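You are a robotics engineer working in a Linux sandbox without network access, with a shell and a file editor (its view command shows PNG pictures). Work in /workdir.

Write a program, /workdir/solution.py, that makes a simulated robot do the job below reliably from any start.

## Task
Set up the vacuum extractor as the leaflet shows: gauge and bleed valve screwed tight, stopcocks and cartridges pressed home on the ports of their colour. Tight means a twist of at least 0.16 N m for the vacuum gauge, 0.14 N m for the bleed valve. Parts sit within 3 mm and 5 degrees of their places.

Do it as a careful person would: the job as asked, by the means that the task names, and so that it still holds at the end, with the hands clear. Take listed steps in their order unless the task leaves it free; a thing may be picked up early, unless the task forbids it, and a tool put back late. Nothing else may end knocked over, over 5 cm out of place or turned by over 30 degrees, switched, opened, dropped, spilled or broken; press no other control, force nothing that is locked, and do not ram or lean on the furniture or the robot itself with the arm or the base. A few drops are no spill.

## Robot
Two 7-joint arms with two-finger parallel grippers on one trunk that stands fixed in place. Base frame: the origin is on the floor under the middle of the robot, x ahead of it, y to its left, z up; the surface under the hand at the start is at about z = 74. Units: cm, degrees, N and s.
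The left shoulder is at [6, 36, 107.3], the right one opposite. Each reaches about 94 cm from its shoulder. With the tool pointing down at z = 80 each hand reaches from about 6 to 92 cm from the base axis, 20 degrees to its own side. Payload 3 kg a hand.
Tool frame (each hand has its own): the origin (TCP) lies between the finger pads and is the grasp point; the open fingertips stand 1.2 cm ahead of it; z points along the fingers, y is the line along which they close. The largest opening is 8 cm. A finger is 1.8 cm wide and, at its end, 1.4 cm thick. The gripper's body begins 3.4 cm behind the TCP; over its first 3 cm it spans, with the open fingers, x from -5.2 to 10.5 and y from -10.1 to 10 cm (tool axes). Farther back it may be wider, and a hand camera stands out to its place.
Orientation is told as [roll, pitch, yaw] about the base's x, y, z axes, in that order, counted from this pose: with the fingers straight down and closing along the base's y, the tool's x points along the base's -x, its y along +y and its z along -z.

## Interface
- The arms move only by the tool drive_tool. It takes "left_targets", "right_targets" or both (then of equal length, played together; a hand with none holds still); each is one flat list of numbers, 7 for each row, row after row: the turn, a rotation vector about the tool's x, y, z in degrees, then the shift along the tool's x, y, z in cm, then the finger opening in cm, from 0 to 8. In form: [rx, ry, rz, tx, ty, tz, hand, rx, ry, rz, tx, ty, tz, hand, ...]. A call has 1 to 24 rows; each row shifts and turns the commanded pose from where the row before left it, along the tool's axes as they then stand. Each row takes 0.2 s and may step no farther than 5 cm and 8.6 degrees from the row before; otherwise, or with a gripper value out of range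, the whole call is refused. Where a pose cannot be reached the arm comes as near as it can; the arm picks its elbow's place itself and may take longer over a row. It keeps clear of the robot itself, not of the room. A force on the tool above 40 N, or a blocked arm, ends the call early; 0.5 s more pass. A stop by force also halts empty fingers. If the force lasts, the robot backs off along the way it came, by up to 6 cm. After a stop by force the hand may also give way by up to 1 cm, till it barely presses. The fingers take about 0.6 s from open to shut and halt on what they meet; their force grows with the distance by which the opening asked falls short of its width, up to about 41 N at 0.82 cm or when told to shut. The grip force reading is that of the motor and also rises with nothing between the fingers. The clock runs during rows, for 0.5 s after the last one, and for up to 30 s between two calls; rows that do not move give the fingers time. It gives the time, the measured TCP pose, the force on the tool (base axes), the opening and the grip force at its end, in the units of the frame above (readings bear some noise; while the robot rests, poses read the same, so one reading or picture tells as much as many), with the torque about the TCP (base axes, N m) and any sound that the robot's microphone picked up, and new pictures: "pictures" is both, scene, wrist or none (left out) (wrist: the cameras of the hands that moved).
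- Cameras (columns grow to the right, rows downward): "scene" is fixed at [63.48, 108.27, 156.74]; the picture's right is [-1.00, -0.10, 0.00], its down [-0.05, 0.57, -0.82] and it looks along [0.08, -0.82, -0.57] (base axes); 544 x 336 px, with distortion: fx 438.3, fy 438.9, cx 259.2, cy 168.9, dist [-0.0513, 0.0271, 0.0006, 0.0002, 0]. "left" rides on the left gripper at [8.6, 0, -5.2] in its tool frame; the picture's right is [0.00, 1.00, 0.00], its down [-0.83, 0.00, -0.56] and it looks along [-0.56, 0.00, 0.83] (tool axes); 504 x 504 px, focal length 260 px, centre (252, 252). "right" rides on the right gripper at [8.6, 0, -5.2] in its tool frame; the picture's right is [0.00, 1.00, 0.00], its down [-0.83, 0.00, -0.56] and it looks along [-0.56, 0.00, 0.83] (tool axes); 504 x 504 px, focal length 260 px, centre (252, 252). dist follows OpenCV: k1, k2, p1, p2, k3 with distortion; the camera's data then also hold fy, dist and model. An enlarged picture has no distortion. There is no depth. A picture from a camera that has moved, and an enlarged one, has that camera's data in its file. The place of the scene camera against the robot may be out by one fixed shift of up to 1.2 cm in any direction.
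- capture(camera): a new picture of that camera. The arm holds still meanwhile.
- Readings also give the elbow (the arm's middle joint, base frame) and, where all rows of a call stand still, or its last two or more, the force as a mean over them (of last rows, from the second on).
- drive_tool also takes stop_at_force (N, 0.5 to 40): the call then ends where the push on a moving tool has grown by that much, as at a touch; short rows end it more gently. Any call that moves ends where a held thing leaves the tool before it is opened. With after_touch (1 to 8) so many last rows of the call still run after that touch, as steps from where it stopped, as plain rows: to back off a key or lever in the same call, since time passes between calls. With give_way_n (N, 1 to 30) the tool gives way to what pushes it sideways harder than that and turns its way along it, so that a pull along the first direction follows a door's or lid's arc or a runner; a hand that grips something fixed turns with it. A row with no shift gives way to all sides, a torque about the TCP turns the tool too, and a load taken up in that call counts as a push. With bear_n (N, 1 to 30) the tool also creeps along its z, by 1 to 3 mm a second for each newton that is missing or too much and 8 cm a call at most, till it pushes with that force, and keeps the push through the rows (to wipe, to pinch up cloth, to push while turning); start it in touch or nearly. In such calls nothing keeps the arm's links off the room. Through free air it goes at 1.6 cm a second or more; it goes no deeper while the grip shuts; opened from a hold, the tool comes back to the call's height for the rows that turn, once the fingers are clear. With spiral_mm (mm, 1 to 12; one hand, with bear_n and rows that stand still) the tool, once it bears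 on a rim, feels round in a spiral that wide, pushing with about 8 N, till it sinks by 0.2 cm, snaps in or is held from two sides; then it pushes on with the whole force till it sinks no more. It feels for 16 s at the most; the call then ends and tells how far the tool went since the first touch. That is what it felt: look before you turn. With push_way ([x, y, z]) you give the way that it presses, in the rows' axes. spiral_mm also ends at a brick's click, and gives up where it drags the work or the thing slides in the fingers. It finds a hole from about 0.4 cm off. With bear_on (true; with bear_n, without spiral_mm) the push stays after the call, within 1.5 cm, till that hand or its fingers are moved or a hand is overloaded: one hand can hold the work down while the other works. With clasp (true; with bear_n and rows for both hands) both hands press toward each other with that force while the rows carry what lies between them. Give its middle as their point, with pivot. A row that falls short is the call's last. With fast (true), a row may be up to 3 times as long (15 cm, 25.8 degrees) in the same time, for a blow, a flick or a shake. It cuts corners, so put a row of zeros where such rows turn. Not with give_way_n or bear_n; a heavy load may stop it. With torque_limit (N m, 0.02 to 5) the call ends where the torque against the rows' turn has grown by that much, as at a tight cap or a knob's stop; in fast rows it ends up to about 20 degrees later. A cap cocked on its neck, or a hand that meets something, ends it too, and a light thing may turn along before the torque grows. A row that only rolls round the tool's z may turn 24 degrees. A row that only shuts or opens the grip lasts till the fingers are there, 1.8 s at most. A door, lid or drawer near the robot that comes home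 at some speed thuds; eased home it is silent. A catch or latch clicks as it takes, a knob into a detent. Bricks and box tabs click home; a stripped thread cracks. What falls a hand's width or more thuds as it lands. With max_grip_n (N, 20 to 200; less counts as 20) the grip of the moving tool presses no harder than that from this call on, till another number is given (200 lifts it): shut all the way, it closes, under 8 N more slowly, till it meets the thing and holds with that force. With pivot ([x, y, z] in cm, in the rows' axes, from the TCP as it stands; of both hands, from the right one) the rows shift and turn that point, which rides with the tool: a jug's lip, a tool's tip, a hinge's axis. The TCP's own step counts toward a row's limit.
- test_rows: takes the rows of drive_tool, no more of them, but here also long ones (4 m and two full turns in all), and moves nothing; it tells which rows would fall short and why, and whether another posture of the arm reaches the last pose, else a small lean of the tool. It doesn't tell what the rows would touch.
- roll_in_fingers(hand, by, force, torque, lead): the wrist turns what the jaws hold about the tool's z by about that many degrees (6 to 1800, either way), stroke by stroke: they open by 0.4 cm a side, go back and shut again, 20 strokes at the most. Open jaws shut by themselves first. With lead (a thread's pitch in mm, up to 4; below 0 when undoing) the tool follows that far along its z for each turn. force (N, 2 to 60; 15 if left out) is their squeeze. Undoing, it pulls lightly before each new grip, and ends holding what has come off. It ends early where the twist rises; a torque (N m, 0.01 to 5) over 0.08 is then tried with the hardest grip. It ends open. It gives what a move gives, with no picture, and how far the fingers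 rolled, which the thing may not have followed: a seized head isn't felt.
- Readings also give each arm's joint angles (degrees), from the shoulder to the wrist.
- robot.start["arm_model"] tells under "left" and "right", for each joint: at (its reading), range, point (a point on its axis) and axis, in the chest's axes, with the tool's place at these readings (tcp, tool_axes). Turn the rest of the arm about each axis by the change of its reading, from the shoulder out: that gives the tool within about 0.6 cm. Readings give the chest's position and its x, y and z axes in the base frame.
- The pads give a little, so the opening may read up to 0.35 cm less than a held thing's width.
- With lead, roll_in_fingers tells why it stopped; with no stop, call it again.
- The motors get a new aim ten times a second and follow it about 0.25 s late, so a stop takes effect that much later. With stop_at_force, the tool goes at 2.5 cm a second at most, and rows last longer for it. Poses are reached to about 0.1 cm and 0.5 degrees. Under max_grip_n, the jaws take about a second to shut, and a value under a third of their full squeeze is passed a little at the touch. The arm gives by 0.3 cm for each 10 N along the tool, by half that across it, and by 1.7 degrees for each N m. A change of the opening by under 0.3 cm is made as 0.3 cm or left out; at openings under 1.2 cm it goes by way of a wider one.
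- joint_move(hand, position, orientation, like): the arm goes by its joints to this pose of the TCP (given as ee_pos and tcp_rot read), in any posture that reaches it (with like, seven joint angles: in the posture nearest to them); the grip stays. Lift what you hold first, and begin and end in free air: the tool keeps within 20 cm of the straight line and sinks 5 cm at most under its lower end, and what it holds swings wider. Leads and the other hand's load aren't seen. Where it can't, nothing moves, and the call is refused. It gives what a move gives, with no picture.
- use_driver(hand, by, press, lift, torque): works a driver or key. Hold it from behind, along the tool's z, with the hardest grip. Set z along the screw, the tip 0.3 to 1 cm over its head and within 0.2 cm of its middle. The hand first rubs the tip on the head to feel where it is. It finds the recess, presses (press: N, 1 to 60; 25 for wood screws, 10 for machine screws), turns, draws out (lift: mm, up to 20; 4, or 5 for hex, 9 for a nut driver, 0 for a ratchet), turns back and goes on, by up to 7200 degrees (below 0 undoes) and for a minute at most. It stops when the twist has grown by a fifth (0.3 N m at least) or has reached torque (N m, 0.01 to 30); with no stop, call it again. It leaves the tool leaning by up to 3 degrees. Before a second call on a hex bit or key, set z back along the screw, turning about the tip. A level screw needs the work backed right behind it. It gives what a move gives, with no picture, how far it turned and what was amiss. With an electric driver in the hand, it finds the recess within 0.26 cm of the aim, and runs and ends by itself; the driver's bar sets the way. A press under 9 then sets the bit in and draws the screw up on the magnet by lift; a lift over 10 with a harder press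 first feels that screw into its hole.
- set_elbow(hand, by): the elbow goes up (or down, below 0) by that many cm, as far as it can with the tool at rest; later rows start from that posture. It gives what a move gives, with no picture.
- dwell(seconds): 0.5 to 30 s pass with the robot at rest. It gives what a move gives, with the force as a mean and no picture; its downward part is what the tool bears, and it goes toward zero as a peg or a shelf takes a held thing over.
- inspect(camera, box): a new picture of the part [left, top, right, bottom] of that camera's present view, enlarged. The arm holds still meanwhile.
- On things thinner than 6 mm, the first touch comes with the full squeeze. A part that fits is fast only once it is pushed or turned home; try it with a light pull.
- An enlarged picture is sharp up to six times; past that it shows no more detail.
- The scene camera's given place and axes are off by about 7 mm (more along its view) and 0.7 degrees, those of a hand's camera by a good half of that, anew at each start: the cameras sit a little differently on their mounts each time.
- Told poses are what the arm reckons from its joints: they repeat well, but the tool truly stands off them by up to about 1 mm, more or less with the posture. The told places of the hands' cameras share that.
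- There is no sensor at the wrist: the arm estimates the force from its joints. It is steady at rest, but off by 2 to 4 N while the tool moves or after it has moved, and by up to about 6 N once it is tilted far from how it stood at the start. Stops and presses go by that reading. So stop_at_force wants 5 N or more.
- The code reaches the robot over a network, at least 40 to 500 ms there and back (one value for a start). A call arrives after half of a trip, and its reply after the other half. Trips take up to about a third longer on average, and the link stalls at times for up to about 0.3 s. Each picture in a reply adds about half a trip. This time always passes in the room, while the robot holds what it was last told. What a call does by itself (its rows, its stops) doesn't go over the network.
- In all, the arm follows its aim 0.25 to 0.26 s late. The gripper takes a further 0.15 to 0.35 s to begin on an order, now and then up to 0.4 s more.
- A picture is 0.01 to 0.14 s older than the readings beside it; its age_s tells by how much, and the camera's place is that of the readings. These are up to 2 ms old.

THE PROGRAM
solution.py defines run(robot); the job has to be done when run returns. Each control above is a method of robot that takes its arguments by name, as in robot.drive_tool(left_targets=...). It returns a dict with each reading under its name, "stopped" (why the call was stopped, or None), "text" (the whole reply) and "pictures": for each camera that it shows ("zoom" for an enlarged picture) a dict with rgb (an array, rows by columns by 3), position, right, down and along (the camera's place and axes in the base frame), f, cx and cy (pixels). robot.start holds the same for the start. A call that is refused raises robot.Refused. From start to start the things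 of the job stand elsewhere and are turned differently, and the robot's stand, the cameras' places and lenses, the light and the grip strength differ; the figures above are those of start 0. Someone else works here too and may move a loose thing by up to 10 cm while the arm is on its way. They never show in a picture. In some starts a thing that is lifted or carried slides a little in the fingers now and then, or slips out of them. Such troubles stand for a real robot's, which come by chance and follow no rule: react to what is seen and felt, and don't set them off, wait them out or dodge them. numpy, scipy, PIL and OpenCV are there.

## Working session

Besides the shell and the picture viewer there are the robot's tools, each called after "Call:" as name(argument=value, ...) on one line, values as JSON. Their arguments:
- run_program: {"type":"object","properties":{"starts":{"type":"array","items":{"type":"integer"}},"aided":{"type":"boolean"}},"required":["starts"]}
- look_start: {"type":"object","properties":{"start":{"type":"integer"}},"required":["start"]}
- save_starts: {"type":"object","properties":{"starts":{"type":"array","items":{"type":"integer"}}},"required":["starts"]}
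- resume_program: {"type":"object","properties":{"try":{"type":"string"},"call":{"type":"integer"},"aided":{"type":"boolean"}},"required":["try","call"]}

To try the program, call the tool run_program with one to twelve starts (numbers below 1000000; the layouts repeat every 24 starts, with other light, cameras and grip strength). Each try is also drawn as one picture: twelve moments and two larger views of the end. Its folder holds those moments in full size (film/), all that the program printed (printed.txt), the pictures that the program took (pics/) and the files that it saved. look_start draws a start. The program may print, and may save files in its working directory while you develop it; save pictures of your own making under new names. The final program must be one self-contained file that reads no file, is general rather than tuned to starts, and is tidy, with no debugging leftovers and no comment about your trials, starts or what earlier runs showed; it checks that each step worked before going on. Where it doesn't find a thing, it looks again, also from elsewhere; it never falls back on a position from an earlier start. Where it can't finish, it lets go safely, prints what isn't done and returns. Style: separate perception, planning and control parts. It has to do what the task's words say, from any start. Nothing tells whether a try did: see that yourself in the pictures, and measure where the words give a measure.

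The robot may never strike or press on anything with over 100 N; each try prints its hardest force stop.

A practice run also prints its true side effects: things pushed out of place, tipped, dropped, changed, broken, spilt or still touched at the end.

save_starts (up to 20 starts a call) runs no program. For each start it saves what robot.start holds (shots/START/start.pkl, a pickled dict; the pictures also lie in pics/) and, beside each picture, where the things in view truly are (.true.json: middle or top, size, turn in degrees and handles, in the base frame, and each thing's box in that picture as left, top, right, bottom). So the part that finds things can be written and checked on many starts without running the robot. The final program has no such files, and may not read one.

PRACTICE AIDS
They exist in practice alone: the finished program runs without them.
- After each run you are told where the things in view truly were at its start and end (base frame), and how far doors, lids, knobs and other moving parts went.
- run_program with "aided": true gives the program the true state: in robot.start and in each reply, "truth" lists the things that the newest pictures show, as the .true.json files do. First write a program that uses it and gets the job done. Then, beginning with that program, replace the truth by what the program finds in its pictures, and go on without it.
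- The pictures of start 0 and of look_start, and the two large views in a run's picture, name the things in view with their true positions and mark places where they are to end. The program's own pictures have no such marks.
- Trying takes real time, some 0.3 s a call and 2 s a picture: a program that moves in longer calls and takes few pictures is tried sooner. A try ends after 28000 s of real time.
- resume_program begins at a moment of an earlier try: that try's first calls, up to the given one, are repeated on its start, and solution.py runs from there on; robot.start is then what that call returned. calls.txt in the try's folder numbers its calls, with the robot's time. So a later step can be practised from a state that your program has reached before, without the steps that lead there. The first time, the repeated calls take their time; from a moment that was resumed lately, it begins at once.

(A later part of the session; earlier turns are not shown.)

Call:
run_program(starts=[100,101,102,103,104,105,106,107,108,109], aided=true)

```text
start 100: the program ran to its end; ended at 3729 s after 1019 calls; force stops 1, the hardest at 40 N; side effects: none; picture: runs/028_start100/film.png
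truly, at the start (base frame, cm): extractor tank middle [78.1, 3.1, 79.8], turned -73.0 degrees; collection rack middle [59.2, 29.4, 79.0], turned -85.0 degrees; collection tube middle [84.1, 36.0, 79.3], turned -95.0 degrees; collection tube middle [83.7, 31.6, 79.3], turned -95.0 degrees; collection tube middle [83.3, 27.1, 79.3], turned -95.0 degrees; collection tube middle [82.9, 22.6, 79.3], turned -95.0 degrees; extractor lid middle [59.4, -25.9, 76.6], turned -85.0 degrees; vacuum gauge middle [70.4, 34.5, 76.5], turned -107.0 degrees; bleed valve middle [68.7, 28.7, 76.4], turned -107.0 degrees; red stopcock middle [70.6, -27.8, 76.3], turned -90.0 degrees; yellow stopcock middle [70.7, -18.8, 76.3], turned -90.0 degrees; green stopcock middle [70.6, -32.3, 76.3], turned -90.0 degrees; blue stopcock middle [70.7, -23.3, 76.3], turned -90.0 degrees; red extraction cartridge middle [81.7, -23.7, 78.2], turned -63.0 degrees; yellow extraction cartridge middle [85.8, -31.7, 78.2], turned -63.0 degrees; green extraction cartridge middle [79.7, -19.7, 78.2], turned -63.0 degrees
truly, at the end (base frame, cm): extractor tank middle [67.7, 4.9, 79.8], turned -70.0 degrees; collection rack middle [59.2, 29.4, 79.0], turned -85.0 degrees; collection tube middle [84.1, 36.0, 79.3], turned -95.0 degrees; collection tube middle [83.7, 31.6, 79.3], turned -95.0 degrees; collection tube middle [83.3, 27.1, 79.3], turned -95.0 degrees; collection tube middle [82.9, 22.6, 79.3], turned -95.0 degrees; extractor lid middle [67.8, 4.9, 85.9], turned -70.0 degrees; vacuum gauge middle [70.4, 34.5, 76.5], turned -107.0 degrees; bleed valve middle [68.7, 28.7, 76.4], turned -107.0 degrees; red stopcock middle [65.2, 11.0, 88.7], turned -70.0 degrees; yellow stopcock middle [60.5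, -41.3, 74.5], turned -30.0 degrees; green stopcock middle [70.6, -32.3, 76.3], turned -90.0 degrees; blue stopcock middle [70.7, -23.3, 76.3], turned -90.0 degrees; red extraction cartridge middle [65.6, 11.1, 93.2], turned -30.0 degrees; yellow extraction cartridge middle [85.8, -31.7, 78.2], turned -63.0 degrees; green extraction cartridge middle [79.7, -19.7, 78.2], turned -63.0 degrees

start 101: the program ran to its end; ended at 1923 s after 522 calls; force stops 9, the hardest at 54 N; side effects: none; picture: runs/028_start101/film.png
truly, at the start (base frame, cm): extractor tank middle [75.8, 5.1, 79.8], turned -62.0 degrees; collection rack middle [59.5, 25.7, 79.0], turned -89.0 degrees; collection tube middle [80.2, 37.6, 79.3], turned -82.0 degrees; collection tube middle [80.9, 33.2, 79.3], turned -82.0 degrees; collection tube middle [81.5, 28.7, 79.3], turned -82.0 degrees; collection tube middle [82.1, 24.2, 79.3], turned -82.0 degrees; extractor lid middle [63.9, -23.8, 76.6], turned -82.0 degrees; vacuum gauge middle [73.9, 37.3, 76.5], turned -97.0 degrees; bleed valve middle [73.2, 31.4, 76.4], turned -97.0 degrees; red stopcock middle [75.6, -22.3, 76.3], turned -99.0 degrees; yellow stopcock middle [77.1, -13.4, 76.3], turned -99.0 degrees; green stopcock middle [74.9, -26.7, 76.3], turned -99.0 degrees; blue stopcock middle [76.3, -17.9, 76.3], turned -99.0 degrees; red extraction cartridge middle [85.1, -16.0, 78.2], turned -100.0 degrees; yellow extraction cartridge middle [83.6, -24.8, 78.2], turned -100.0 degrees; green extraction cartridge middle [85.9, -11.5, 78.2], turned -100.0 degrees
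truly, at the end (base frame, cm): extractor tank middle [65.8, 4.1, 79.8], turned -110.0 degrees; collection rack middle [59.5, 25.7, 79.0], turned -89.0 degrees; collection tube middle [80.2, 37.6, 79.3], turned -82.0 degrees; collection tube middle [80.9, 33.2, 79.3], turned -82.0 degrees; collection tube middle [81.5, 28.7, 79.3], turned -82.0 degrees; collection tube middle [82.1, 24.2, 79.3], turned -82.0 degrees; extractor lid middle [65.8, 4.2, 85.9], turned -110.0 degrees; vacuum gauge middle [73.9, 37.3, 76.5], turned -97.0 degrees; bleed valve middle [73.2, 31.4, 76.4], turned -97.0 degrees; red stopcock middle [74.3, -1.9, 74.5], turned -79.0 degrees; yellow stopcock middle [70.9, 1.1, 74.5], turned -173.0 degrees; green stopcock middle [74.9, -26.7, 76.3], turned -99.0 degrees; blue stopcock middle [76.3, -17.9, 76.3], turned -99.0 degrees; red extraction cartridge middle [85.1, -16.0, 78.2], turned -100.0 degrees; yellow extraction cartridge middle [83.6, -24.8, 78.2], turned -100.0 degrees; green extraction cartridge middle [85.9, -11.5, 78.2], turned -100.0 degrees

start 102: the program ran to its end; ended at 509 s after 126 calls; force stops 0; side effects: none; picture: runs/028_start102/film.png
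truly, at the start (base frame, cm): extractor tank middle [76.0, 6.8, 79.8], turned -103.0 degrees; collection rack middle [59.4, 33.3, 79.0], turned -84.0 degrees; collection tube middle [86.0, 42.9, 79.3], turned -95.0 degrees; collection tube middle [85.6, 38.5, 79.3], turned -95.0 degrees; collection tube middle [85.3, 34.0, 79.3], turned -95.0 degrees; collection tube middle [84.9, 29.5, 79.3], turned -95.0 degrees; extractor lid middle [58.9, -22.3, 76.6], turned -93.0 degrees; vacuum gauge middle [72.3, 29.2, 76.5], turned -92.0 degrees; bleed valve middle [72.1, 23.2, 76.4], turned -92.0 degrees; red stopcock middle [74.9, -26.8, 76.3], turned -86.0 degrees; yellow stopcock middle [74.2, -17.9, 76.3], turned -86.0 degrees; green stopcock middle [75.2, -31.3, 76.3], turned -86.0 degrees; blue stopcock middle [74.5, -22.4, 76.3], turned -86.0 degrees; red extraction cartridge middle [86.8, -16.5, 78.2], turned -107.0 degrees; yellow extraction cartridge middle [84.2, -25.1, 78.2], turned -107.0 degrees; green extraction cartridge middle [88.1, -12.2, 78.2], turned -107.0 degrees
truly, at the end (base frame, cm): extractor tank middle [67.9, 4.9, 79.8], turned -80.0 degrees; collection rack middle [83.0, 8.9, 76.0], turned -63.0 degrees; collection tube middle [86.0, 42.9, 79.3], turned -95.0 degrees; collection tube middle [85.6, 38.5, 79.3], turned -95.0 degrees; collection tube middle [85.3, 34.0, 79.3], turned -95.0 degrees; collection tube middle [84.9, 29.5, 79.3], turned -95.0 degrees; extractor lid middle [58.9, -22.3, 76.6], turned -93.0 degrees; vacuum gauge middle [72.3, 29.2, 76.5], turned -92.0 degrees; bleed valve middle [72.1, 23.2, 76.4], turned -92.0 degrees; red stopcock middle [74.9, -26.8, 76.3], turned -86.0 degrees; yellow stopcock middle [74.2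, -17.9, 76.3], turned -86.0 degrees; green stopcock middle [75.2, -31.3, 76.3], turned -86.0 degrees; blue stopcock middle [74.5, -22.4, 76.3], turned -86.0 degrees; red extraction cartridge middle [86.8, -16.5, 78.2], turned -107.0 degrees; yellow extraction cartridge middle [84.2, -25.1, 78.2], turned -107.0 degrees; green extraction cartridge middle [88.1, -12.2, 78.2], turned -107.0 degrees

start 103: the program ran to its end; ended at 580 s after 138 calls; force stops 0; side effects: none; picture: runs/028_start103/film.png
truly, at the start (base frame, cm): extractor tank middle [70.0, 5.6, 79.8], turned -66.0 degrees; collection rack middle [66.4, 33.0, 79.0], turned -90.0 degrees; collection tube middle [86.3, 34.1, 79.3], turned -93.0 degrees; collection tube middle [86.1, 29.6, 79.3], turned -93.0 degrees; collection tube middle [85.9, 25.1, 79.3], turned -93.0 degrees; collection tube middle [85.6, 20.6, 79.3], turned -93.0 degrees; extractor lid middle [60.4, -23.7, 76.6], turned -94.0 degrees; vacuum gauge middle [74.4, 31.1, 76.5], turned -63.0 degrees; bleed valve middle [77.1, 25.7, 76.4], turned -63.0 degrees; red stopcock middle [74.3, -23.4, 76.3], turned -64.0 degrees; yellow stopcock middle [70.4, -15.3, 76.3], turned -64.0 degrees; green stopcock middle [76.3, -27.5, 76.3], turned -64.0 degrees; blue stopcock middle [72.4, -19.3, 76.3], turned -64.0 degrees; red extraction cartridge middle [82.4, -19.6, 78.2], turned -91.0 degrees; yellow extraction cartridge middle [82.2, -28.6, 78.2], turned -91.0 degrees; green extraction cartridge middle [82.4, -15.1, 78.2], turned -91.0 degrees
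truly, at the end (base frame, cm): extractor tank middle [67.9, 5.9, 79.8], turned -70.0 degrees; collection rack middle [66.4, 33.0, 79.0], turned -90.0 degrees; collection tube middle [86.3, 34.1, 79.3], turned -93.0 degrees; collection tube middle [86.1, 29.6, 79.3], turned -93.0 degrees; collection tube middle [85.9, 25.1, 79.3], turned -93.0 degrees; collection tube middle [85.6, 20.6, 79.3], turned -93.0 degrees; extractor lid middle [67.0, -5.4, 85.9], turned -98.0 degrees; vacuum gauge middle [74.4, 31.1, 76.5], turned -63.0 degrees; bleed valve middle [77.1, 25.7, 76.4], turned -63.0 degrees; red stopcock middle [74.3, -23.4, 76.3], turned -64.0 degrees; yellow stopcock middle [70.4, -15.3, 76.3], turned -64.0 degrees; green stopcock middle [76.3, -27.5, 76.3], turned -64.0 degrees; blue stopcock middle [72.4, -19.3, 76.3], turned -64.0 degrees; red extraction cartridge middle [82.4, -19.6, 78.2], turned -91.0 degrees; yellow extraction cartridge middle [82.2, -28.6, 78.2], turned -91.0 degrees; green extraction cartridge middle [82.4, -15.1, 78.2], turned -91.0 degrees

start 104: the program ran to its end; ended at 645 s after 280 calls; force stops 0; side effects: none; picture: runs/028_start104/film.png
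truly, at the start (base frame, cm): extractor tank middle [76.8, 2.2, 79.8], turned -73.0 degrees; collection rack middle [60.1, 36.4, 79.0], turned -99.0 degrees; collection tube middle [84.9, 41.5, 79.3], turned -98.0 degrees; collection tube middle [84.3, 37.0, 79.3], turned -98.0 degrees; collection tube middle [83.7, 32.6, 79.3], turned -98.0 degrees; collection tube middle [83.1, 28.1, 79.3], turned -98.0 degrees; extractor lid middle [63.0, -28.0, 76.6], turned -98.0 degrees; vacuum gauge middle [70.7, 35.8, 76.5], turned -65.0 degrees; bleed valve middle [73.2, 30.3, 76.4], turned -65.0 degrees; red stopcock middle [73.8, -27.4, 76.3], turned -85.0 degrees; yellow stopcock middle [72.9, -18.5, 76.3], turned -85.0 degrees; green stopcock middle [74.2, -31.9, 76.3], turned -85.0 degrees; blue stopcock middle [73.4, -22.9, 76.3], turned -85.0 degrees; red extraction cartridge middle [82.2, -20.0, 78.2], turned -69.0 degrees; yellow extraction cartridge middle [85.3, -28.5, 78.2], turned -69.0 degrees; green extraction cartridge middle [80.6, -15.8, 78.2], turned -69.0 degrees
truly, at the end (base frame, cm): extractor tank middle [68.9, 1.9, 79.8], turned -90.0 degrees; collection rack middle [69.0, 1.9, 80.0], turned -90.0 degrees; collection tube middle [69.0, 4.6, 80.2], turned -55.0 degrees; collection tube middle [69.1, -1.0, 80.2], turned -76.0 degrees; collection tube middle [69.0, 8.5, 80.2], turned -75.0 degrees; collection tube middle [83.1, 28.1, 79.3], turned -98.0 degrees; extractor lid middle [63.0, -28.0, 76.6], turned -98.0 degrees; vacuum gauge middle [70.7, 35.8, 76.5], turned -65.0 degrees; bleed valve middle [73.2, 30.3, 76.4], turned -65.0 degrees; red stopcock middle [73.8, -27.4, 76.3], turned -85.0 degrees; yellow stopcock middle [72.9,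 -18.5, 76.3], turned -85.0 degrees; green stopcock middle [74.2, -31.9, 76.3], turned -85.0 degrees; blue stopcock middle [73.4, -22.9, 76.3], turned -85.0 degrees; red extraction cartridge middle [82.2, -20.0, 78.2], turned -69.0 degrees; yellow extraction cartridge middle [85.3, -28.5, 78.2], turned -69.0 degrees; green extraction cartridge middle [80.6, -15.8, 78.2], turned -69.0 degrees

start 105: the program ran to its end; ended at 681 s after 233 calls; force stops 0; side effects: none; picture: runs/028_start105/film.png
truly, at the start (base frame, cm): extractor tank middle [71.8, 8.3, 79.8], turned -118.0 degrees; collection rack middle [58.9, 35.3, 79.0], turned -90.0 degrees; collection tube middle [83.0, 44.2, 79.3], turned -105.0 degrees; collection tube middle [81.8, 39.8, 79.3], turned -105.0 degrees; collection tube middle [80.7, 35.5, 79.3], turned -105.0 degrees; collection tube middle [79.5, 31.1, 79.3], turned -105.0 degrees; extractor lid middle [58.1, -25.1, 76.6], turned -92.0 degrees; vacuum gauge middle [68.2, 34.0, 76.5], turned -99.0 degrees; bleed valve middle [67.3, 28.1, 76.4], turned -99.0 degrees; red stopcock middle [71.1, -22.2, 76.3], turned -93.0 degrees; yellow stopcock middle [71.6, -13.2, 76.3], turned -93.0 degrees; green stopcock middle [70.9, -26.7, 76.3], turned -93.0 degrees; blue stopcock middle [71.3, -17.7, 76.3], turned -93.0 degrees; red extraction cartridge middle [80.0, -14.1, 78.2], turned -72.0 degrees; yellow extraction cartridge middle [82.8, -22.7, 78.2], turned -72.0 degrees; green extraction cartridge middle [78.6, -9.9, 78.2], turned -72.0 degrees
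truly, at the end (base frame, cm): extractor tank middle [65.0, 3.8, 79.8], turned -111.0 degrees; collection rack middle [58.9, 35.3, 79.0], turned -90.0 degrees; collection tube middle [83.0, 44.2, 79.3], turned -105.0 degrees; collection tube middle [81.8, 39.8, 79.3], turned -105.0 degrees; collection tube middle [80.7, 35.5, 79.3], turned -105.0 degrees; collection tube middle [79.5, 31.1, 79.3], turned -105.0 degrees; extractor lid middle [64.9, 3.8, 85.9], turned -111.0 degrees; vacuum gauge middle [68.5, 13.6, 89.4], turned -104.0 degrees; bleed valve middle [61.2, -5.9, 89.3], turned -98.0 degrees; red stopcock middle [71.1, -22.2, 76.3], turned -93.0 degrees; yellow stopcock middle [71.6, -13.2, 76.3], turned -93.0 degrees; green stopcock middle [70.9, -26.7, 76.3], turned -93.0 degrees; blue stopcock middle [71.3, -17.7, 76.3], turned -93.0 degrees; red extraction cartridge middle [80.0, -14.1, 78.2], turned -72.0 degrees; yellow extraction cartridge middle [82.8, -22.7, 78.2], turned -72.0 degrees; green extraction cartridge middle [78.6, -9.9, 78.2], turned -72.0 degrees

start 106: the program ran to its end; ended at 1853 s after 696 calls; force stops 2, the hardest at 40 N; side effects: none; picture: runs/028_start106/film.png
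truly, at the start (base frame, cm): extractor tank middle [78.1, 6.3, 79.8], turned -74.0 degrees; collection rack middle [58.5, 34.5, 79.0], turned -92.0 degrees; collection tube middle [85.3, 42.3, 79.3], turned -112.0 degrees; collection tube middle [83.6, 38.1, 79.3], turned -112.0 degrees; collection tube middle [81.9, 34.0, 79.3], turned -112.0 degrees; collection tube middle [80.2, 29.8, 79.3], turned -112.0 degrees; extractor lid middle [59.0, -12.4, 76.6], turned -88.0 degrees; vacuum gauge middle [69.8, 35.3, 76.5], turned -111.0 degrees; bleed valve middle [67.6, 29.7, 76.4], turned -111.0 degrees; red stopcock middle [72.1, -20.0, 76.3], turned -70.0 degrees; yellow stopcock middle [69.1, -11.5, 76.3], turned -70.0 degrees; green stopcock middle [73.6, -24.3, 76.3], turned -70.0 degrees; blue stopcock middle [70.6, -15.8, 76.3], turned -70.0 degrees; red extraction cartridge middle [83.7, -23.2, 78.2], turned -69.0 degrees; yellow extraction cartridge middle [86.9, -31.6, 78.2], turned -69.0 degrees; green extraction cartridge middle [82.1, -19.0, 78.2], turned -69.0 degrees
truly, at the end (base frame, cm): extractor tank middle [67.0, 7.9, 79.8], turned -69.0 degrees; collection rack middle [58.5, 34.5, 79.0], turned -92.0 degrees; collection tube middle [85.3, 42.3, 79.3], turned -112.0 degrees; collection tube middle [83.6, 38.1, 79.3], turned -112.0 degrees; collection tube middle [81.9, 34.0, 79.3], turned -112.0 degrees; collection tube middle [80.2, 29.8, 79.3], turned -112.0 degrees; extractor lid middle [67.0, 8.0, 85.9], turned -69.0 degrees; vacuum gauge middle [69.8, 35.3, 76.5], turned -111.0 degrees; bleed valve middle [67.6, 29.7, 76.4], turned -111.0 degrees; red stopcock middle [64.3, 14.0, 88.7], turned -70.0 degrees; yellow stopcock middle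 [65.6, 10.4, 88.7], turned -68.0 degrees; green stopcock middle [73.6, -24.3, 76.3], turned -70.0 degrees; blue stopcock middle [70.6, -15.8, 76.3], turned -70.0 degrees; red extraction cartridge middle [61.3, -31.2, 74.9], turned -28.0 degrees; yellow extraction cartridge middle [66.0, 10.6, 93.2], turned -118.0 degrees; green extraction cartridge middle [82.0, -19.2, 78.2], turned -69.0 degrees

start 107: the program ran to its end; ended at 495 s after 129 calls; force stops 0; side effects: none; picture: runs/028_start107/film.png
truly, at the start (base frame, cm): extractor tank middle [79.6, 5.1, 79.8], turned -71.0 degrees; collection rack middle [60.0, 37.0, 79.0], turned -88.0 degrees; collection tube middle [78.4, 43.1, 79.3], turned -79.0 degrees; collection tube middle [79.2, 38.6, 79.3], turned -79.0 degrees; collection tube middle [80.1, 34.2, 79.3], turned -79.0 degrees; collection tube middle [80.9, 29.8, 79.3], turned -79.0 degrees; extractor lid middle [61.1, -12.7, 76.6], turned -78.0 degrees; vacuum gauge middle [69.4, 30.1, 76.5], turned -101.0 degrees; bleed valve middle [68.2, 24.2, 76.4], turned -101.0 degrees; red stopcock middle [70.9, -25.0, 76.3], turned -95.0 degrees; yellow stopcock middle [71.7, -16.0, 76.3], turned -95.0 degrees; green stopcock middle [70.5, -29.5, 76.3], turned -95.0 degrees; blue stopcock middle [71.3, -20.5, 76.3], turned -95.0 degrees; red extraction cartridge middle [84.6, -17.0, 78.2], turned -102.0 degrees; yellow extraction cartridge middle [82.7, -25.8, 78.2], turned -102.0 degrees; green extraction cartridge middle [85.6, -12.6, 78.2], turned -102.0 degrees
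truly, at the end (base frame, cm): extractor tank middle [67.9, 5.2, 79.8], turned -70.0 degrees; collection rack middle [75.0, 19.2, 78.6], turned -38.0 degrees; collection tube middle [78.4, 43.1, 79.3], turned -79.0 degrees; collection tube middle [79.2, 38.6, 79.3], turned -79.0 degrees; collection tube middle [80.1, 34.2, 79.3], turned -79.0 degrees; collection tube middle [80.9, 29.8, 79.3], turned -79.0 degrees; extractor lid middle [61.1, -12.7, 76.6], turned -78.0 degrees; vacuum gauge middle [69.4, 30.1, 76.5], turned -102.0 degrees; bleed valve middle [68.0, 24.1, 76.5], turned -90.0 degrees; red stopcock middle [70.9, -25.0, 76.3], turned -95.0 degrees; yellow stopcock middle [71.7, -16.0, 76.3], turned -95.0 degrees; green stopcock middle [70.5, -29.5, 76.3], turned -95.0 degrees; blue stopcock middle [71.3, -20.5, 76.3], turned -95.0 degrees; red extraction cartridge middle [84.6, -17.0, 78.2], turned -102.0 degrees; yellow extraction cartridge middle [82.7, -25.8, 78.2], turned -102.0 degrees; green extraction cartridge middle [85.6, -12.6, 78.2], turned -102.0 degrees

start 108: the program ran to its end; ended at 1014 s after 373 calls; force stops 0; side effects: none; picture: runs/028_start108/film.png
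truly, at the start (base frame, cm): extractor tank middle [77.8, 9.3, 79.8], turned -98.0 degrees; collection rack middle [63.8, 29.7, 79.0], turned -95.0 degrees; collection tube middle [88.4, 40.0, 79.3], turned -103.0 degrees; collection tube middle [87.3, 35.6, 79.3], turned -103.0 degrees; collection tube middle [86.3, 31.3, 79.3], turned -103.0 degrees; collection tube middle [85.3, 26.9, 79.3], turned -103.0 degrees; extractor lid middle [59.4, -23.8, 76.6], turned -96.0 degrees; vacuum gauge middle [76.8, 36.1, 76.5], turned -91.0 degrees; bleed valve middle [76.7, 30.1, 76.4], turned -91.0 degrees; red stopcock middle [69.2, -24.3, 76.3], turned -94.0 degrees; yellow stopcock middle [69.9, -15.3, 76.3], turned -94.0 degrees; green stopcock middle [68.9, -28.8, 76.3], turned -94.0 degrees; blue stopcock middle [69.6, -19.8, 76.3], turned -94.0 degrees; red extraction cartridge middle [81.1, -17.1, 78.2], turned -70.0 degrees; yellow extraction cartridge middle [84.1, -25.5, 78.2], turned -70.0 degrees; green extraction cartridge middle [79.6, -12.8, 78.2], turned -70.0 degrees
truly, at the end (base frame, cm): extractor tank middle [65.9, 2.1, 79.8], turned -100.0 degrees; collection rack middle [66.0, 2.2, 80.0], turned -100.0 degrees; collection tube middle [82.0, 29.9, 78.8], turned -88.0 degrees; collection tube middle [65.6, -0.5, 80.2], turned 161.0 degrees; collection tube middle [67.2, 8.8, 80.2], turned 51.0 degrees; collection tube middle [85.2, 26.8, 79.3], turned -103.0 degrees; extractor lid middle [59.4, -23.8, 76.6], turned -96.0 degrees; vacuum gauge middle [76.8, 36.1, 76.5], turned -91.0 degrees; bleed valve middle [76.7, 30.1, 76.4], turned -91.0 degrees; red stopcock middle [69.2, -24.3, 76.3], turned -94.0 degrees; yellow stopcock middle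 [69.9, -15.3, 76.3], turned -94.0 degrees; green stopcock middle [68.9, -28.8, 76.3], turned -94.0 degrees; blue stopcock middle [69.6, -19.8, 76.3], turned -94.0 degrees; red extraction cartridge middle [81.1, -17.1, 78.2], turned -70.0 degrees; yellow extraction cartridge middle [84.1, -25.5, 78.2], turned -70.0 degrees; green extraction cartridge middle [79.6, -12.8, 78.2], turned -70.0 degrees

start 109: the program ran to its end; ended at 1020 s after 579 calls; force stops 0; side effects: none; picture: runs/028_start109/film.png
truly, at the start (base frame, cm): extractor tank middle [76.6, 2.8, 79.8], turned -74.0 degrees; collection rack middle [59.9, 35.3, 79.0], turned -83.0 degrees; collection tube middle [87.0, 32.3, 79.3], turned -120.0 degrees; collection tube middle [84.7, 28.4, 79.3], turned -120.0 degrees; collection tube middle [82.5, 24.5, 79.3], turned -120.0 degrees; collection tube middle [80.2, 20.6, 79.3], turned -120.0 degrees; extractor lid middle [62.3, -13.4, 76.6], turned -91.0 degrees; vacuum gauge middle [71.9, 26.2, 76.5], turned -115.0 degrees; bleed valve middle [69.4, 20.7, 76.4], turned -115.0 degrees; red stopcock middle [70.0, -25.6, 76.3], turned -88.0 degrees; yellow stopcock middle [69.8, -16.6, 76.3], turned -88.0 degrees; green stopcock middle [70.2, -30.1, 76.3], turned -88.0 degrees; blue stopcock middle [69.9, -21.1, 76.3], turned -88.0 degrees; red extraction cartridge middle [84.4, -19.1, 78.2], turned -124.0 degrees; yellow extraction cartridge middle [79.4, -26.6, 78.2], turned -124.0 degrees; green extraction cartridge middle [86.9, -15.4, 78.2], turned -124.0 degrees
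truly, at the end (base frame, cm): extractor tank middle [75.0, 2.1, 79.8], turned -90.0 degrees; collection rack middle [59.9, 35.3, 79.0], turned -83.0 degrees; collection tube middle [87.0, 32.3, 79.3], turned -120.0 degrees; collection tube middle [84.7, 28.4, 79.3], turned -120.0 degrees; collection tube middle [82.5, 24.5, 79.3], turned -120.0 degrees; collection tube middle [80.2, 20.6, 79.3], turned -120.0 degrees; extractor lid middle [75.1, 2.0, 85.9], turned -90.0 degrees; vacuum gauge middle [71.9, 26.2, 76.5], turned -115.0 degrees; bleed valve middle [69.4, 20.7, 76.4], turned -115.0 degrees; red stopcock middle [70.4, -25.5, 76.3], turned -89.0 degrees; yellow stopcock middle [70.1, -16.6, 76.3], turned -87.0 degrees; green stopcock middle [70.4, -30.1, 76.3], turned -89.0 degrees; blue stopcock middle [70.2, -21.1, 76.3], turned -89.0 degrees; red extraction cartridge middle [84.4, -19.1, 78.2], turned -124.0 degrees; yellow extraction cartridge middle [79.4, -26.6, 78.2], turned -124.0 degrees; green extraction cartridge middle [86.9, -15.4, 78.2], turned -124.0 degrees
```

```bash
cd /workdir; for d in runs/028*; do echo "## $d $(grep MODE $d/log.txt) $(grep -c '== find' $d/log.txt) finds"; grep -E "RESULT|Trouble:|Missing:|Error" $d/log.txt | cut -c1-130; done
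```

```text
## runs/028_start100 MODE sc 39 finds
RESULT ok lid 
RESULT ok red stopcock slip
RESULT FAIL yellow stopcock Traceback (most recent call last):
    try: J.install(part, base, spot); print('RESULT ok', part, 'slip' if slip else ''); return True
<run_path>.Trouble: the yellow stopcock could not be fitted
RESULT ok red cartridge slip
## runs/028_start101 MODE sc 18 finds
RESULT ok lid 
RESULT FAIL red stopcock Traceback (most recent call last):
    try: J.install(part, base, spot); print('RESULT ok', part, 'slip' if slip else ''); return True
<run_path>.Trouble: the red stopcock could not be fitted
RESULT FAIL yellow stopcock Traceback (most recent call last):
    try: J.install(part, base, spot); print('RESULT ok', part, 'slip' if slip else ''); return True
<run_path>.Trouble: the yellow stopcock could not be fitted
## runs/028_start102 MODE rt 1 finds
RESULT FAIL rack lution.py", line 2047, in _in
<run_path>.Missing: the rack is not to be found
## runs/028_start103 MODE lg 1 finds
RESULT FAIL lid olution.py", line 2047, in _in
<run_path>.Missing: the lid is not to be found
## runs/028_start104 MODE rt 6 finds
RESULT ok rack slip
RESULT ok tube slip
RESULT ok tube slip
RESULT ok tube slip
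## runs/028_start105 MODE lg 5 finds
RESULT ok lid slip
RESULT ok gauge slip
RESULT ok valve slip
## runs/028_start106 MODE sc 25 finds
RESULT ok lid 
RESULT ok red stopcock slip
RESULT ok yellow stopcock slip
RESULT FAIL red cartridge Traceback (most recent call last):
    try: J.install(part, base, spot); print('RESULT ok', part, 'slip' if slip else ''); return True
<run_path>.Trouble: the red cartridge could not be fitted
RESULT ok yellow cartridge slip
## runs/028_start107 MODE rt 1 finds
RESULT FAIL rack lution.py", line 2047, in _in
<run_path>.Missing: the rack is not to be found
## runs/028_start108 MODE rt 7 finds
RESULT ok rack slip
RESULT FAIL tube lution.py", line 2047, in _in
<run_path>.Missing: the tube is not to be found
RESULT ok tube slip
RESULT ok tube slip
## runs/028_start109 MODE sc 18 finds
RESULT ok lid 
RESULT FAIL red stopcock Traceback (most recent call last):
    try: J.install(part, base, spot); print('RESULT ok', part, 'slip' if slip else ''); return True
<run_path>.Trouble: the red stopcock could not be fitted
RESULT FAIL yellow stopcock Traceback (most recent call last):
    try: J.install(part, base, spot); print('RESULT ok', part, 'slip' if slip else ''); return True
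<run_path>.Trouble: the yellow stopcock could not be fitted
```

```bash
cd /workdir && cat > rep2.sh <<'EOF'
#!/bin/sh
# rep2.sh RUN FROM-PATTERN LINES : condensed recovery log
awk "/$2/,0" runs/*$1/log.txt | grep -vE "locate|lost at|search [0-9]|perched .* 0\.[012]|^  File|^    [a-z~^]+[ .(~^]|telltales" | sed -E 's/np.float64//g; s/ \(the readings.*//; s/ \((left|right) hand\)//; s/ real [0-9]+ cpu [0-9]+//; s/ change .*rot/ rot/' | cut -c1-${4:-175} | head -${3:-50}
EOF
chmod +x rep2.sh; sed -i 's/|^    \[a-z~^\]+\[ .(~^\]//' rep2.sh; ./rep2.sh 028_start109 "== red stopcock" 42
```

```text
== red stopcock call 64 t 159
  [18] measure red stopcock 0.77 (70.44 -25.63 74.65 | yaw -89.14 tilt 0.12) rot [-0.02 -0.11 -0.72] red
    grasp red stopcock o 0.98 call 71
!! FORCED SLIP red stopcock (70.48 -25.66 78.58 | yaw -89.14 tilt 0.32)
the red stopcock slipped in the fingers
== find red stopcock call 76 t 180
  FOUND red stopcock on stopcock holder mid [ 70.5 -25.6  76.4] (70.47 -25.62 74.65 | dir -54 tilt 0.7) truth [([70.1, -25.7, 76.3], -88.0, 0)]
  [23] measure red stopcock 0.76 (70.42 -25.62 74.65 | yaw -88.53 tilt 0.40) rot [ 0.14 -0.26  0.59] red
    grasp red stopcock o 1.01 call 94
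the red stopcock does not go in
  [24] measure_held red stopcock 0.69 (70.37 -25.65 77.47 | yaw -88.07 tilt 0.14) rot [ 0.    0.13 -0.46] 
  [25] measure_seat stopcock holder 0.92 (70.39 -23.34 73.95 | yaw -88.44 tilt 0.03) rot [ 0.   -0.    0.02] 
    drive {'stop_at_force': 6}  call 101 t 221.9 [70.55, -25.55, 78.7] [0.0, 0.1, 30.9] F [1.5, -0.1, 1.4] Tz 0.15 o 1.01 41.9 row 4: touch 
    inserted stopcock holder (0.02 0.03 0.08 | yaw -0.13 tilt 0.08) lean 0 yaw 31 o 1.01
== find red stopcock call 103 t 225
  FOUND red stopcock on stopcock holder mid [ 70.5 -25.6  76.3] (70.54 -25.61 74.57 | dir -22 tilt 0.3) truth [([70.1, -25.6, 76.3], -89.0, 0)]
  [30] measure red stopcock 0.74 (70.57 -25.56 74.55 | yaw -89.65 tilt 0.21) rot [ 0.02 -0.05 -0.79] red
    grasp red stopcock o 1.01 call 121
the red stopcock does not go in
  [31] measure_held red stopcock 0.66 (70.40 -25.68 77.47 | yaw -87.41 tilt 0.23) rot [ 0.05  0.01 -0.73] 
  [32] measure_seat stopcock holder 0.92 (70.43 -23.35 73.95 | yaw -88.32 tilt 0.03) rot [ 0.    0.   -0.02] 
    drive {'stop_at_force': 6}  call 128 t 265.9 [70.52, -25.52, 78.7] [-0.2, 0.1, 30.6] F [1.8, -1.8, 1.8] Tz -0.1 o 1.01 41.8 row 4: touch 
    inserted stopcock holder (0.01 -0.04 0.07 | yaw -0.09 tilt 0.21) lean 0 yaw 31 o 1.01
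== find red stopcock call 130 t 269
  FOUND red stopcock on stopcock holder mid [ 70.5 -25.6  76.4] (70.51 -25.58 74.61 | dir -43 tilt 0.6) truth [([70.1, -25.6, 76.3], -89.0, 0)]
  [37] measure red stopcock 0.75 (70.53 -25.55 74.62 | yaw -88.50 tilt 0.51) rot [ 0.04 -0.16 -0.29] red
    grasp red stopcock o 0.98 call 148
the red stopcock does not go in
  [38] measure_held red stopcock 0.70 (70.31 -25.59 77.53 | yaw -88.89 tilt 1.51) rot [-1.31 -0.12  0.39] 
  [39] measure_seat stopcock holder 0.89 (70.43 -23.30 73.99 | yaw -88.30 tilt 0.02) rot [ 0.    0.   -0.02] 
    drive {'stop_at_force': 6}  call 155 t 310.1 [70.58, -25.43, 78.74] [-1.6, 0.2, 32.7] F [1.2, -1.1, 2.7] Tz 0.2 o 0.98 41.9 row 4: touch 
    inserted stopcock holder (-0.02 0.02 0.09 | yaw 0.42 tilt 0.10) lean 2 yaw 33 o 0.98
== find red stopcock call 157 t 313
  FOUND red stopcock on stopcock holder mid [ 70.5 -25.5  76.4] (70.51 -25.50 74.63 | dir -64 tilt 0.1) truth [([70.1, -25.5, 76.3], -88.0, 0)]
  [44] measure red stopcock 0.79 (70.50 -25.47 74.62 | yaw -88.10 tilt 0.08) rot [ 0.01 -0.13 -0.61] red
    grasp red stopcock o 0.98 call 175
the red stopcock does not go in
  [45] measure_held red stopcock 0.72 (70.40 -25.61 77.43 | yaw -88.30 tilt 0.77) rot [ 0.32 -0.07 -0.3 ] 
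  [46] measure_seat stopcock holder 0.91 (70.44 -23.26 73.96 | yaw -88.25 tilt 0.03) rot [ 0.    0.   -0.02] 
    drive {'stop_at_force': 6}  call 182 t 355.3 [70.62, -25.51, 78.77] [0.6, 0.6, 31.8] F [0.7, -0.6, 2.0] Tz 0.16 o 0.98 41.5 row 4: touch 
    inserted stopcock holder (0.02 0.03 0.08 | yaw -0.04 tilt 0.25) lean 1 yaw 32 o 0.98
== find red stopcock call 184 t 359
```

```bash
cd /workdir && ./rep2.sh 028_start100 "== yellow stopcock" 60
```

```text
== yellow stopcock call 465 t 1707
  [107] measure yellow stopcock 0.75 (71.05 -18.81 74.68 | yaw -90.90 tilt 0.15) rot [ 0.05 -0.11 -0.5 ] yellow
    grasp yellow stopcock o 0.99 call 472
    drive {}  call 474 t 1722.1 [69.81, -10.83, 94.26] [-0.2, 0.2, 35.0] F [0.0, 0.3, -2.6] Tz 0.06 o 1.98 0.0  thud
!! FORCED SLIP yellow stopcock (69.76 -10.91 90.13 | yaw -84.90 tilt 0.36)
the yellow stopcock slipped in the fingers
== find yellow stopcock call 479 t 1731
  [112] settle yellow stopcock True (63.66 -10.04 74.68 | dir 20 tilt 90.1) [(0.53, 90, (0.05)), (0.52, 86, (-0.01)), (0.52, 87, (0.01))]
  FOUND yellow stopcock on None mid [65.3 -9.4 74.7] (63.66 -10.04 74.68 | dir 20 tilt 90.1) truth [([65.1, -9.0, 74.5], 110.0, 90)]
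  rescue right lean [  9. -25.   0.  20.] hold [ 1.   -0.11  1.66] axis in tool [-0.89  0.    0.46] 2.75 cpu 0
  [114] measure yellow stopcock 0.61 (63.50 -10.01 74.67 | yaw 109.89 tilt 90.12) rot [-0.    0.02 -0.14] yellow
    grasp yellow stopcock o 1.89 call 503
  [115] measure_held yellow stopcock 0.61 (63.39 -9.86 78.80 | yaw -70.77 tilt 92.83) rot [-79.43   0.95  44.89] 
  lay right [ 60.  -42.   75.6] [-23. -14.  -0. -60.] (58.90 -40.68 74.89 | dir -62 tilt 92.9) cpu 2
    drive {'stop_at_force': 6}  call 508 t 1844.7 [60.08, -42.0, 75.51] [-0.2, -27.2, -59.7] F [1.4, 1.2, 2.5] Tz 0.06 o 1.89 40.8 row 7: touch 
== find yellow stopcock call 510 t 1848
  [117] settle yellow stopcock True (59.04 -40.82 74.67 | dir -60 tilt 89.4) [(0.54, 89, (0.06)), (0.53, 90, (0.07)), (0.53, 90, (0.07))]
  FOUND yellow stopcock on None mid [ 59.9 -42.3  74.7] (59.04 -40.82 74.67 | dir -60 tilt 89.4) truth [([60.2, -42.1, 74.5], 30.0, 90)]
  rescue right lean [  0.   0.   0. 120.] hold [ 0.7  -0.19  2.61] axis in tool [ 1.    0.   -0.01] 2.75 cpu 1
  [119] measure yellow stopcock 0.61 (59.02 -40.89 74.67 | yaw 31.42 tilt 89.62) rot [0.2  0.01 0.12] yellow
    grasp yellow stopcock o 1.89 call 527
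  [120] measure_held yellow stopcock 0.78 (58.97 -40.83 78.66 | yaw 30.08 tilt 90.02) rot [-148.25   -0.45    0.78] 
  lay right [ 60.  -42.   75.4] [ 0.  0.  0. 60.] (61.00 -39.45 74.64 | dir -120 tilt 89.9) cpu 3
    drive {'stop_at_force': 6}  call 532 t 1947.1 [60.0, -42.04, 75.36] [-0.2, -0.1, 59.6] F [0.9, 1.4, 0.3] Tz -0.04 o 1.87 41.5 row 7: touch 
== find yellow stopcock call 534 t 1950
  [122] settle yellow stopcock True (61.16 -39.46 74.53 | dir -121 tilt 89.0) [(0.48, 89, (-0.07)), (0.47, 90, (-0.04)), (0.47, 90, (-0.04))]
  FOUND yellow stopcock on None mid [ 60.3 -41.   74.6] (61.16 -39.46 74.53 | dir -121 tilt 89.0) truth [([60.6, -41.1, 74.5], -31.0, 90)]
  rescue right lean [ 0.  0.  0. 59.] hold [ 0.81 -0.18  2.61] axis in tool [ 1.   -0.   -0.02] 2.75 cpu 0
  [124] measure yellow stopcock 0.57 (61.13 -39.44 74.55 | yaw -26.95 tilt 89.06) rot [ 0.03 -0.02 -0.06] yellow
    grasp yellow stopcock o 1.83 call 551
  [125] measure_held yellow stopcock 0.83 (61.04 -39.52 78.90 | yaw 147.95 tilt 90.12) rot [-1.7011e+02  2.0000e-02  1.5000e+00] 
  lay right [ 60.  -42.   75.3] [ 0.  0.  0. 60.] (60.92 -39.65 74.95 | dir -120 tilt 90.0) cpu 2
    drive {'stop_at_force': 6}  call 556 t 2043.0 [59.98, -41.97, 75.25] [0.0, -0.1, 59.9] F [-1.5, 0.5, 2.1] Tz 0.03 o 1.83 41.0 row 8: touch 
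== find yellow stopcock call 558 t 2046
  [127] settle yellow stopcock True (60.86 -39.30 74.61 | dir -118 tilt 89.0) [(0.48, 89, (0.01)), (0.48, 89, (0.01)), (0.45, 89, (0.01))]
  FOUND yellow stopcock on None mid [ 60.  -40.8  74.6] (60.86 -39.30 74.61 | dir -118 tilt 89.0) truth [([60.3, -41.0, 74.5], -28.0, 90)]
  rescue right lean [ 0.  0.  0. 62.] hold [ 0.73 -0.19  2.61] axis in tool [ 1.   -0.   -0.02] 2.75 cpu 0
  [129] measure yellow stopcock 0.62 (60.77 -39.33 74.63 | yaw -24.81 tilt 89.11) rot [ 0.1  -0.03  0.18] yellow
    grasp yellow stopcock o 1.89 call 575
  [130] measure_held yellow stopcock 0.82 (60.73 -39.30 78.67 | yaw 151.77 tilt 90.12) rot [164.77   0.36  -1.71] 
  lay right [ 60.  -42.   75.3] [ 0.  0.  0. 60.] (60.98 -39.51 74.66 | dir -120 tilt 89.9) cpu 2
    drive {'stop_at_force': 6}  call 580 t 2140.5 [60.04, -42.01, 75.32] [0.0, -0.2, 60.1] F [-0.6, 0.0, 1.3] Tz 0.12 o 1.89 41.3 row 7: touch 
== find yellow stopcock call 582 t 2144
  [132] settle yellow stopcock True (61.14 -39.53 74.54 | dir -120 tilt 88.3) [(0.44, 88, (-0.05)), (0.44, 88, (-0.05)), (0.44, 88, (-0.06))]
  FOUND yellow stopcock on None mid [ 60.3 -41.   74.6] (61.14 -39.53 74.54 | dir -120 tilt 88.3) truth [([60.5, -41.2, 74.5], -30.0, 90)]
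  rescue right lean [ 0.  0.  0. 60.] hold [ 0.78 -0.19  2.62] axis in tool [ 1.    0.   -0.03] 2.75 cpu 0
  [134] measure yellow stopcock 0.57 (61.05 -39.56 74.55 | yaw -25.52 tilt 88.42) rot [0.53 3.91 0.04] yellow
    drive {'stop_at_force': 7}  call 598 t 2201.3 [60.19, -42.04, 75.39] [3.8, -0.2, 59.5] F [-0.4, 1.4, 1.4] Tz -0.08 o 2.79 0.0 row 3: touch 
    grasp yellow stopcock o 1.87 call 599
  [135] measure_held yellow stopcock 0.78 (61.00 -39.60 78.71 | yaw 149.87 tilt 90.09) rot [157.14  -1.28  -2.74] 
the yellow stopcock could not be stood up
  lay right [ 60.  -42.   75.4] [ 0.  0.  0. 60.] (60.89 -39.54 74.64 | dir -120 tilt 89.9) cpu 3
    drive {'stop_at_force': 6}  call 605 t 2245.8 [59.99, -41.99, 75.38] [0.5, -0.1, 60.0] F [-0.3, 1.2, 0.9] Tz 0.03 o 1.87 41.4 row 7: touch 
== find yellow stopcock call 607 t 2249
  [137] settle yellow stopcock True (61.13 -39.58 74.57 | dir -120 tilt 89.0) [(0.43, 89, (-0.03)), (0.43, 89, (-0.02)), (0.43, 89, (-0.02))]
  FOUND yellow stopcock on None mid [ 60.3 -41.1  74.6] (61.13 -39.58 74.57 | dir -120 tilt 89.0) truth [([60.5, -41.3, 74.5], -30.0, 90)]
  rescue right lean [ 0.  0.  0. 60.] hold [ 0.78 -0.19  2.61] axis in tool [ 1.   -0.   -0.02] 2.75 cpu 0
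  [139] measure yellow stopcock 0.58 (61.02 -39.65 74.58 | yaw -26.26 tilt 89.04) rot [ 0.07 -0.04 -0.11] yellow
    grasp yellow stopcock o 1.87 call 624
  [140] measure_held yellow stopcock 0.81 (60.94 -39.64 78.74 | yaw -29.77 tilt 90.11) rot [-137.06   -0.16    1.04] 
```

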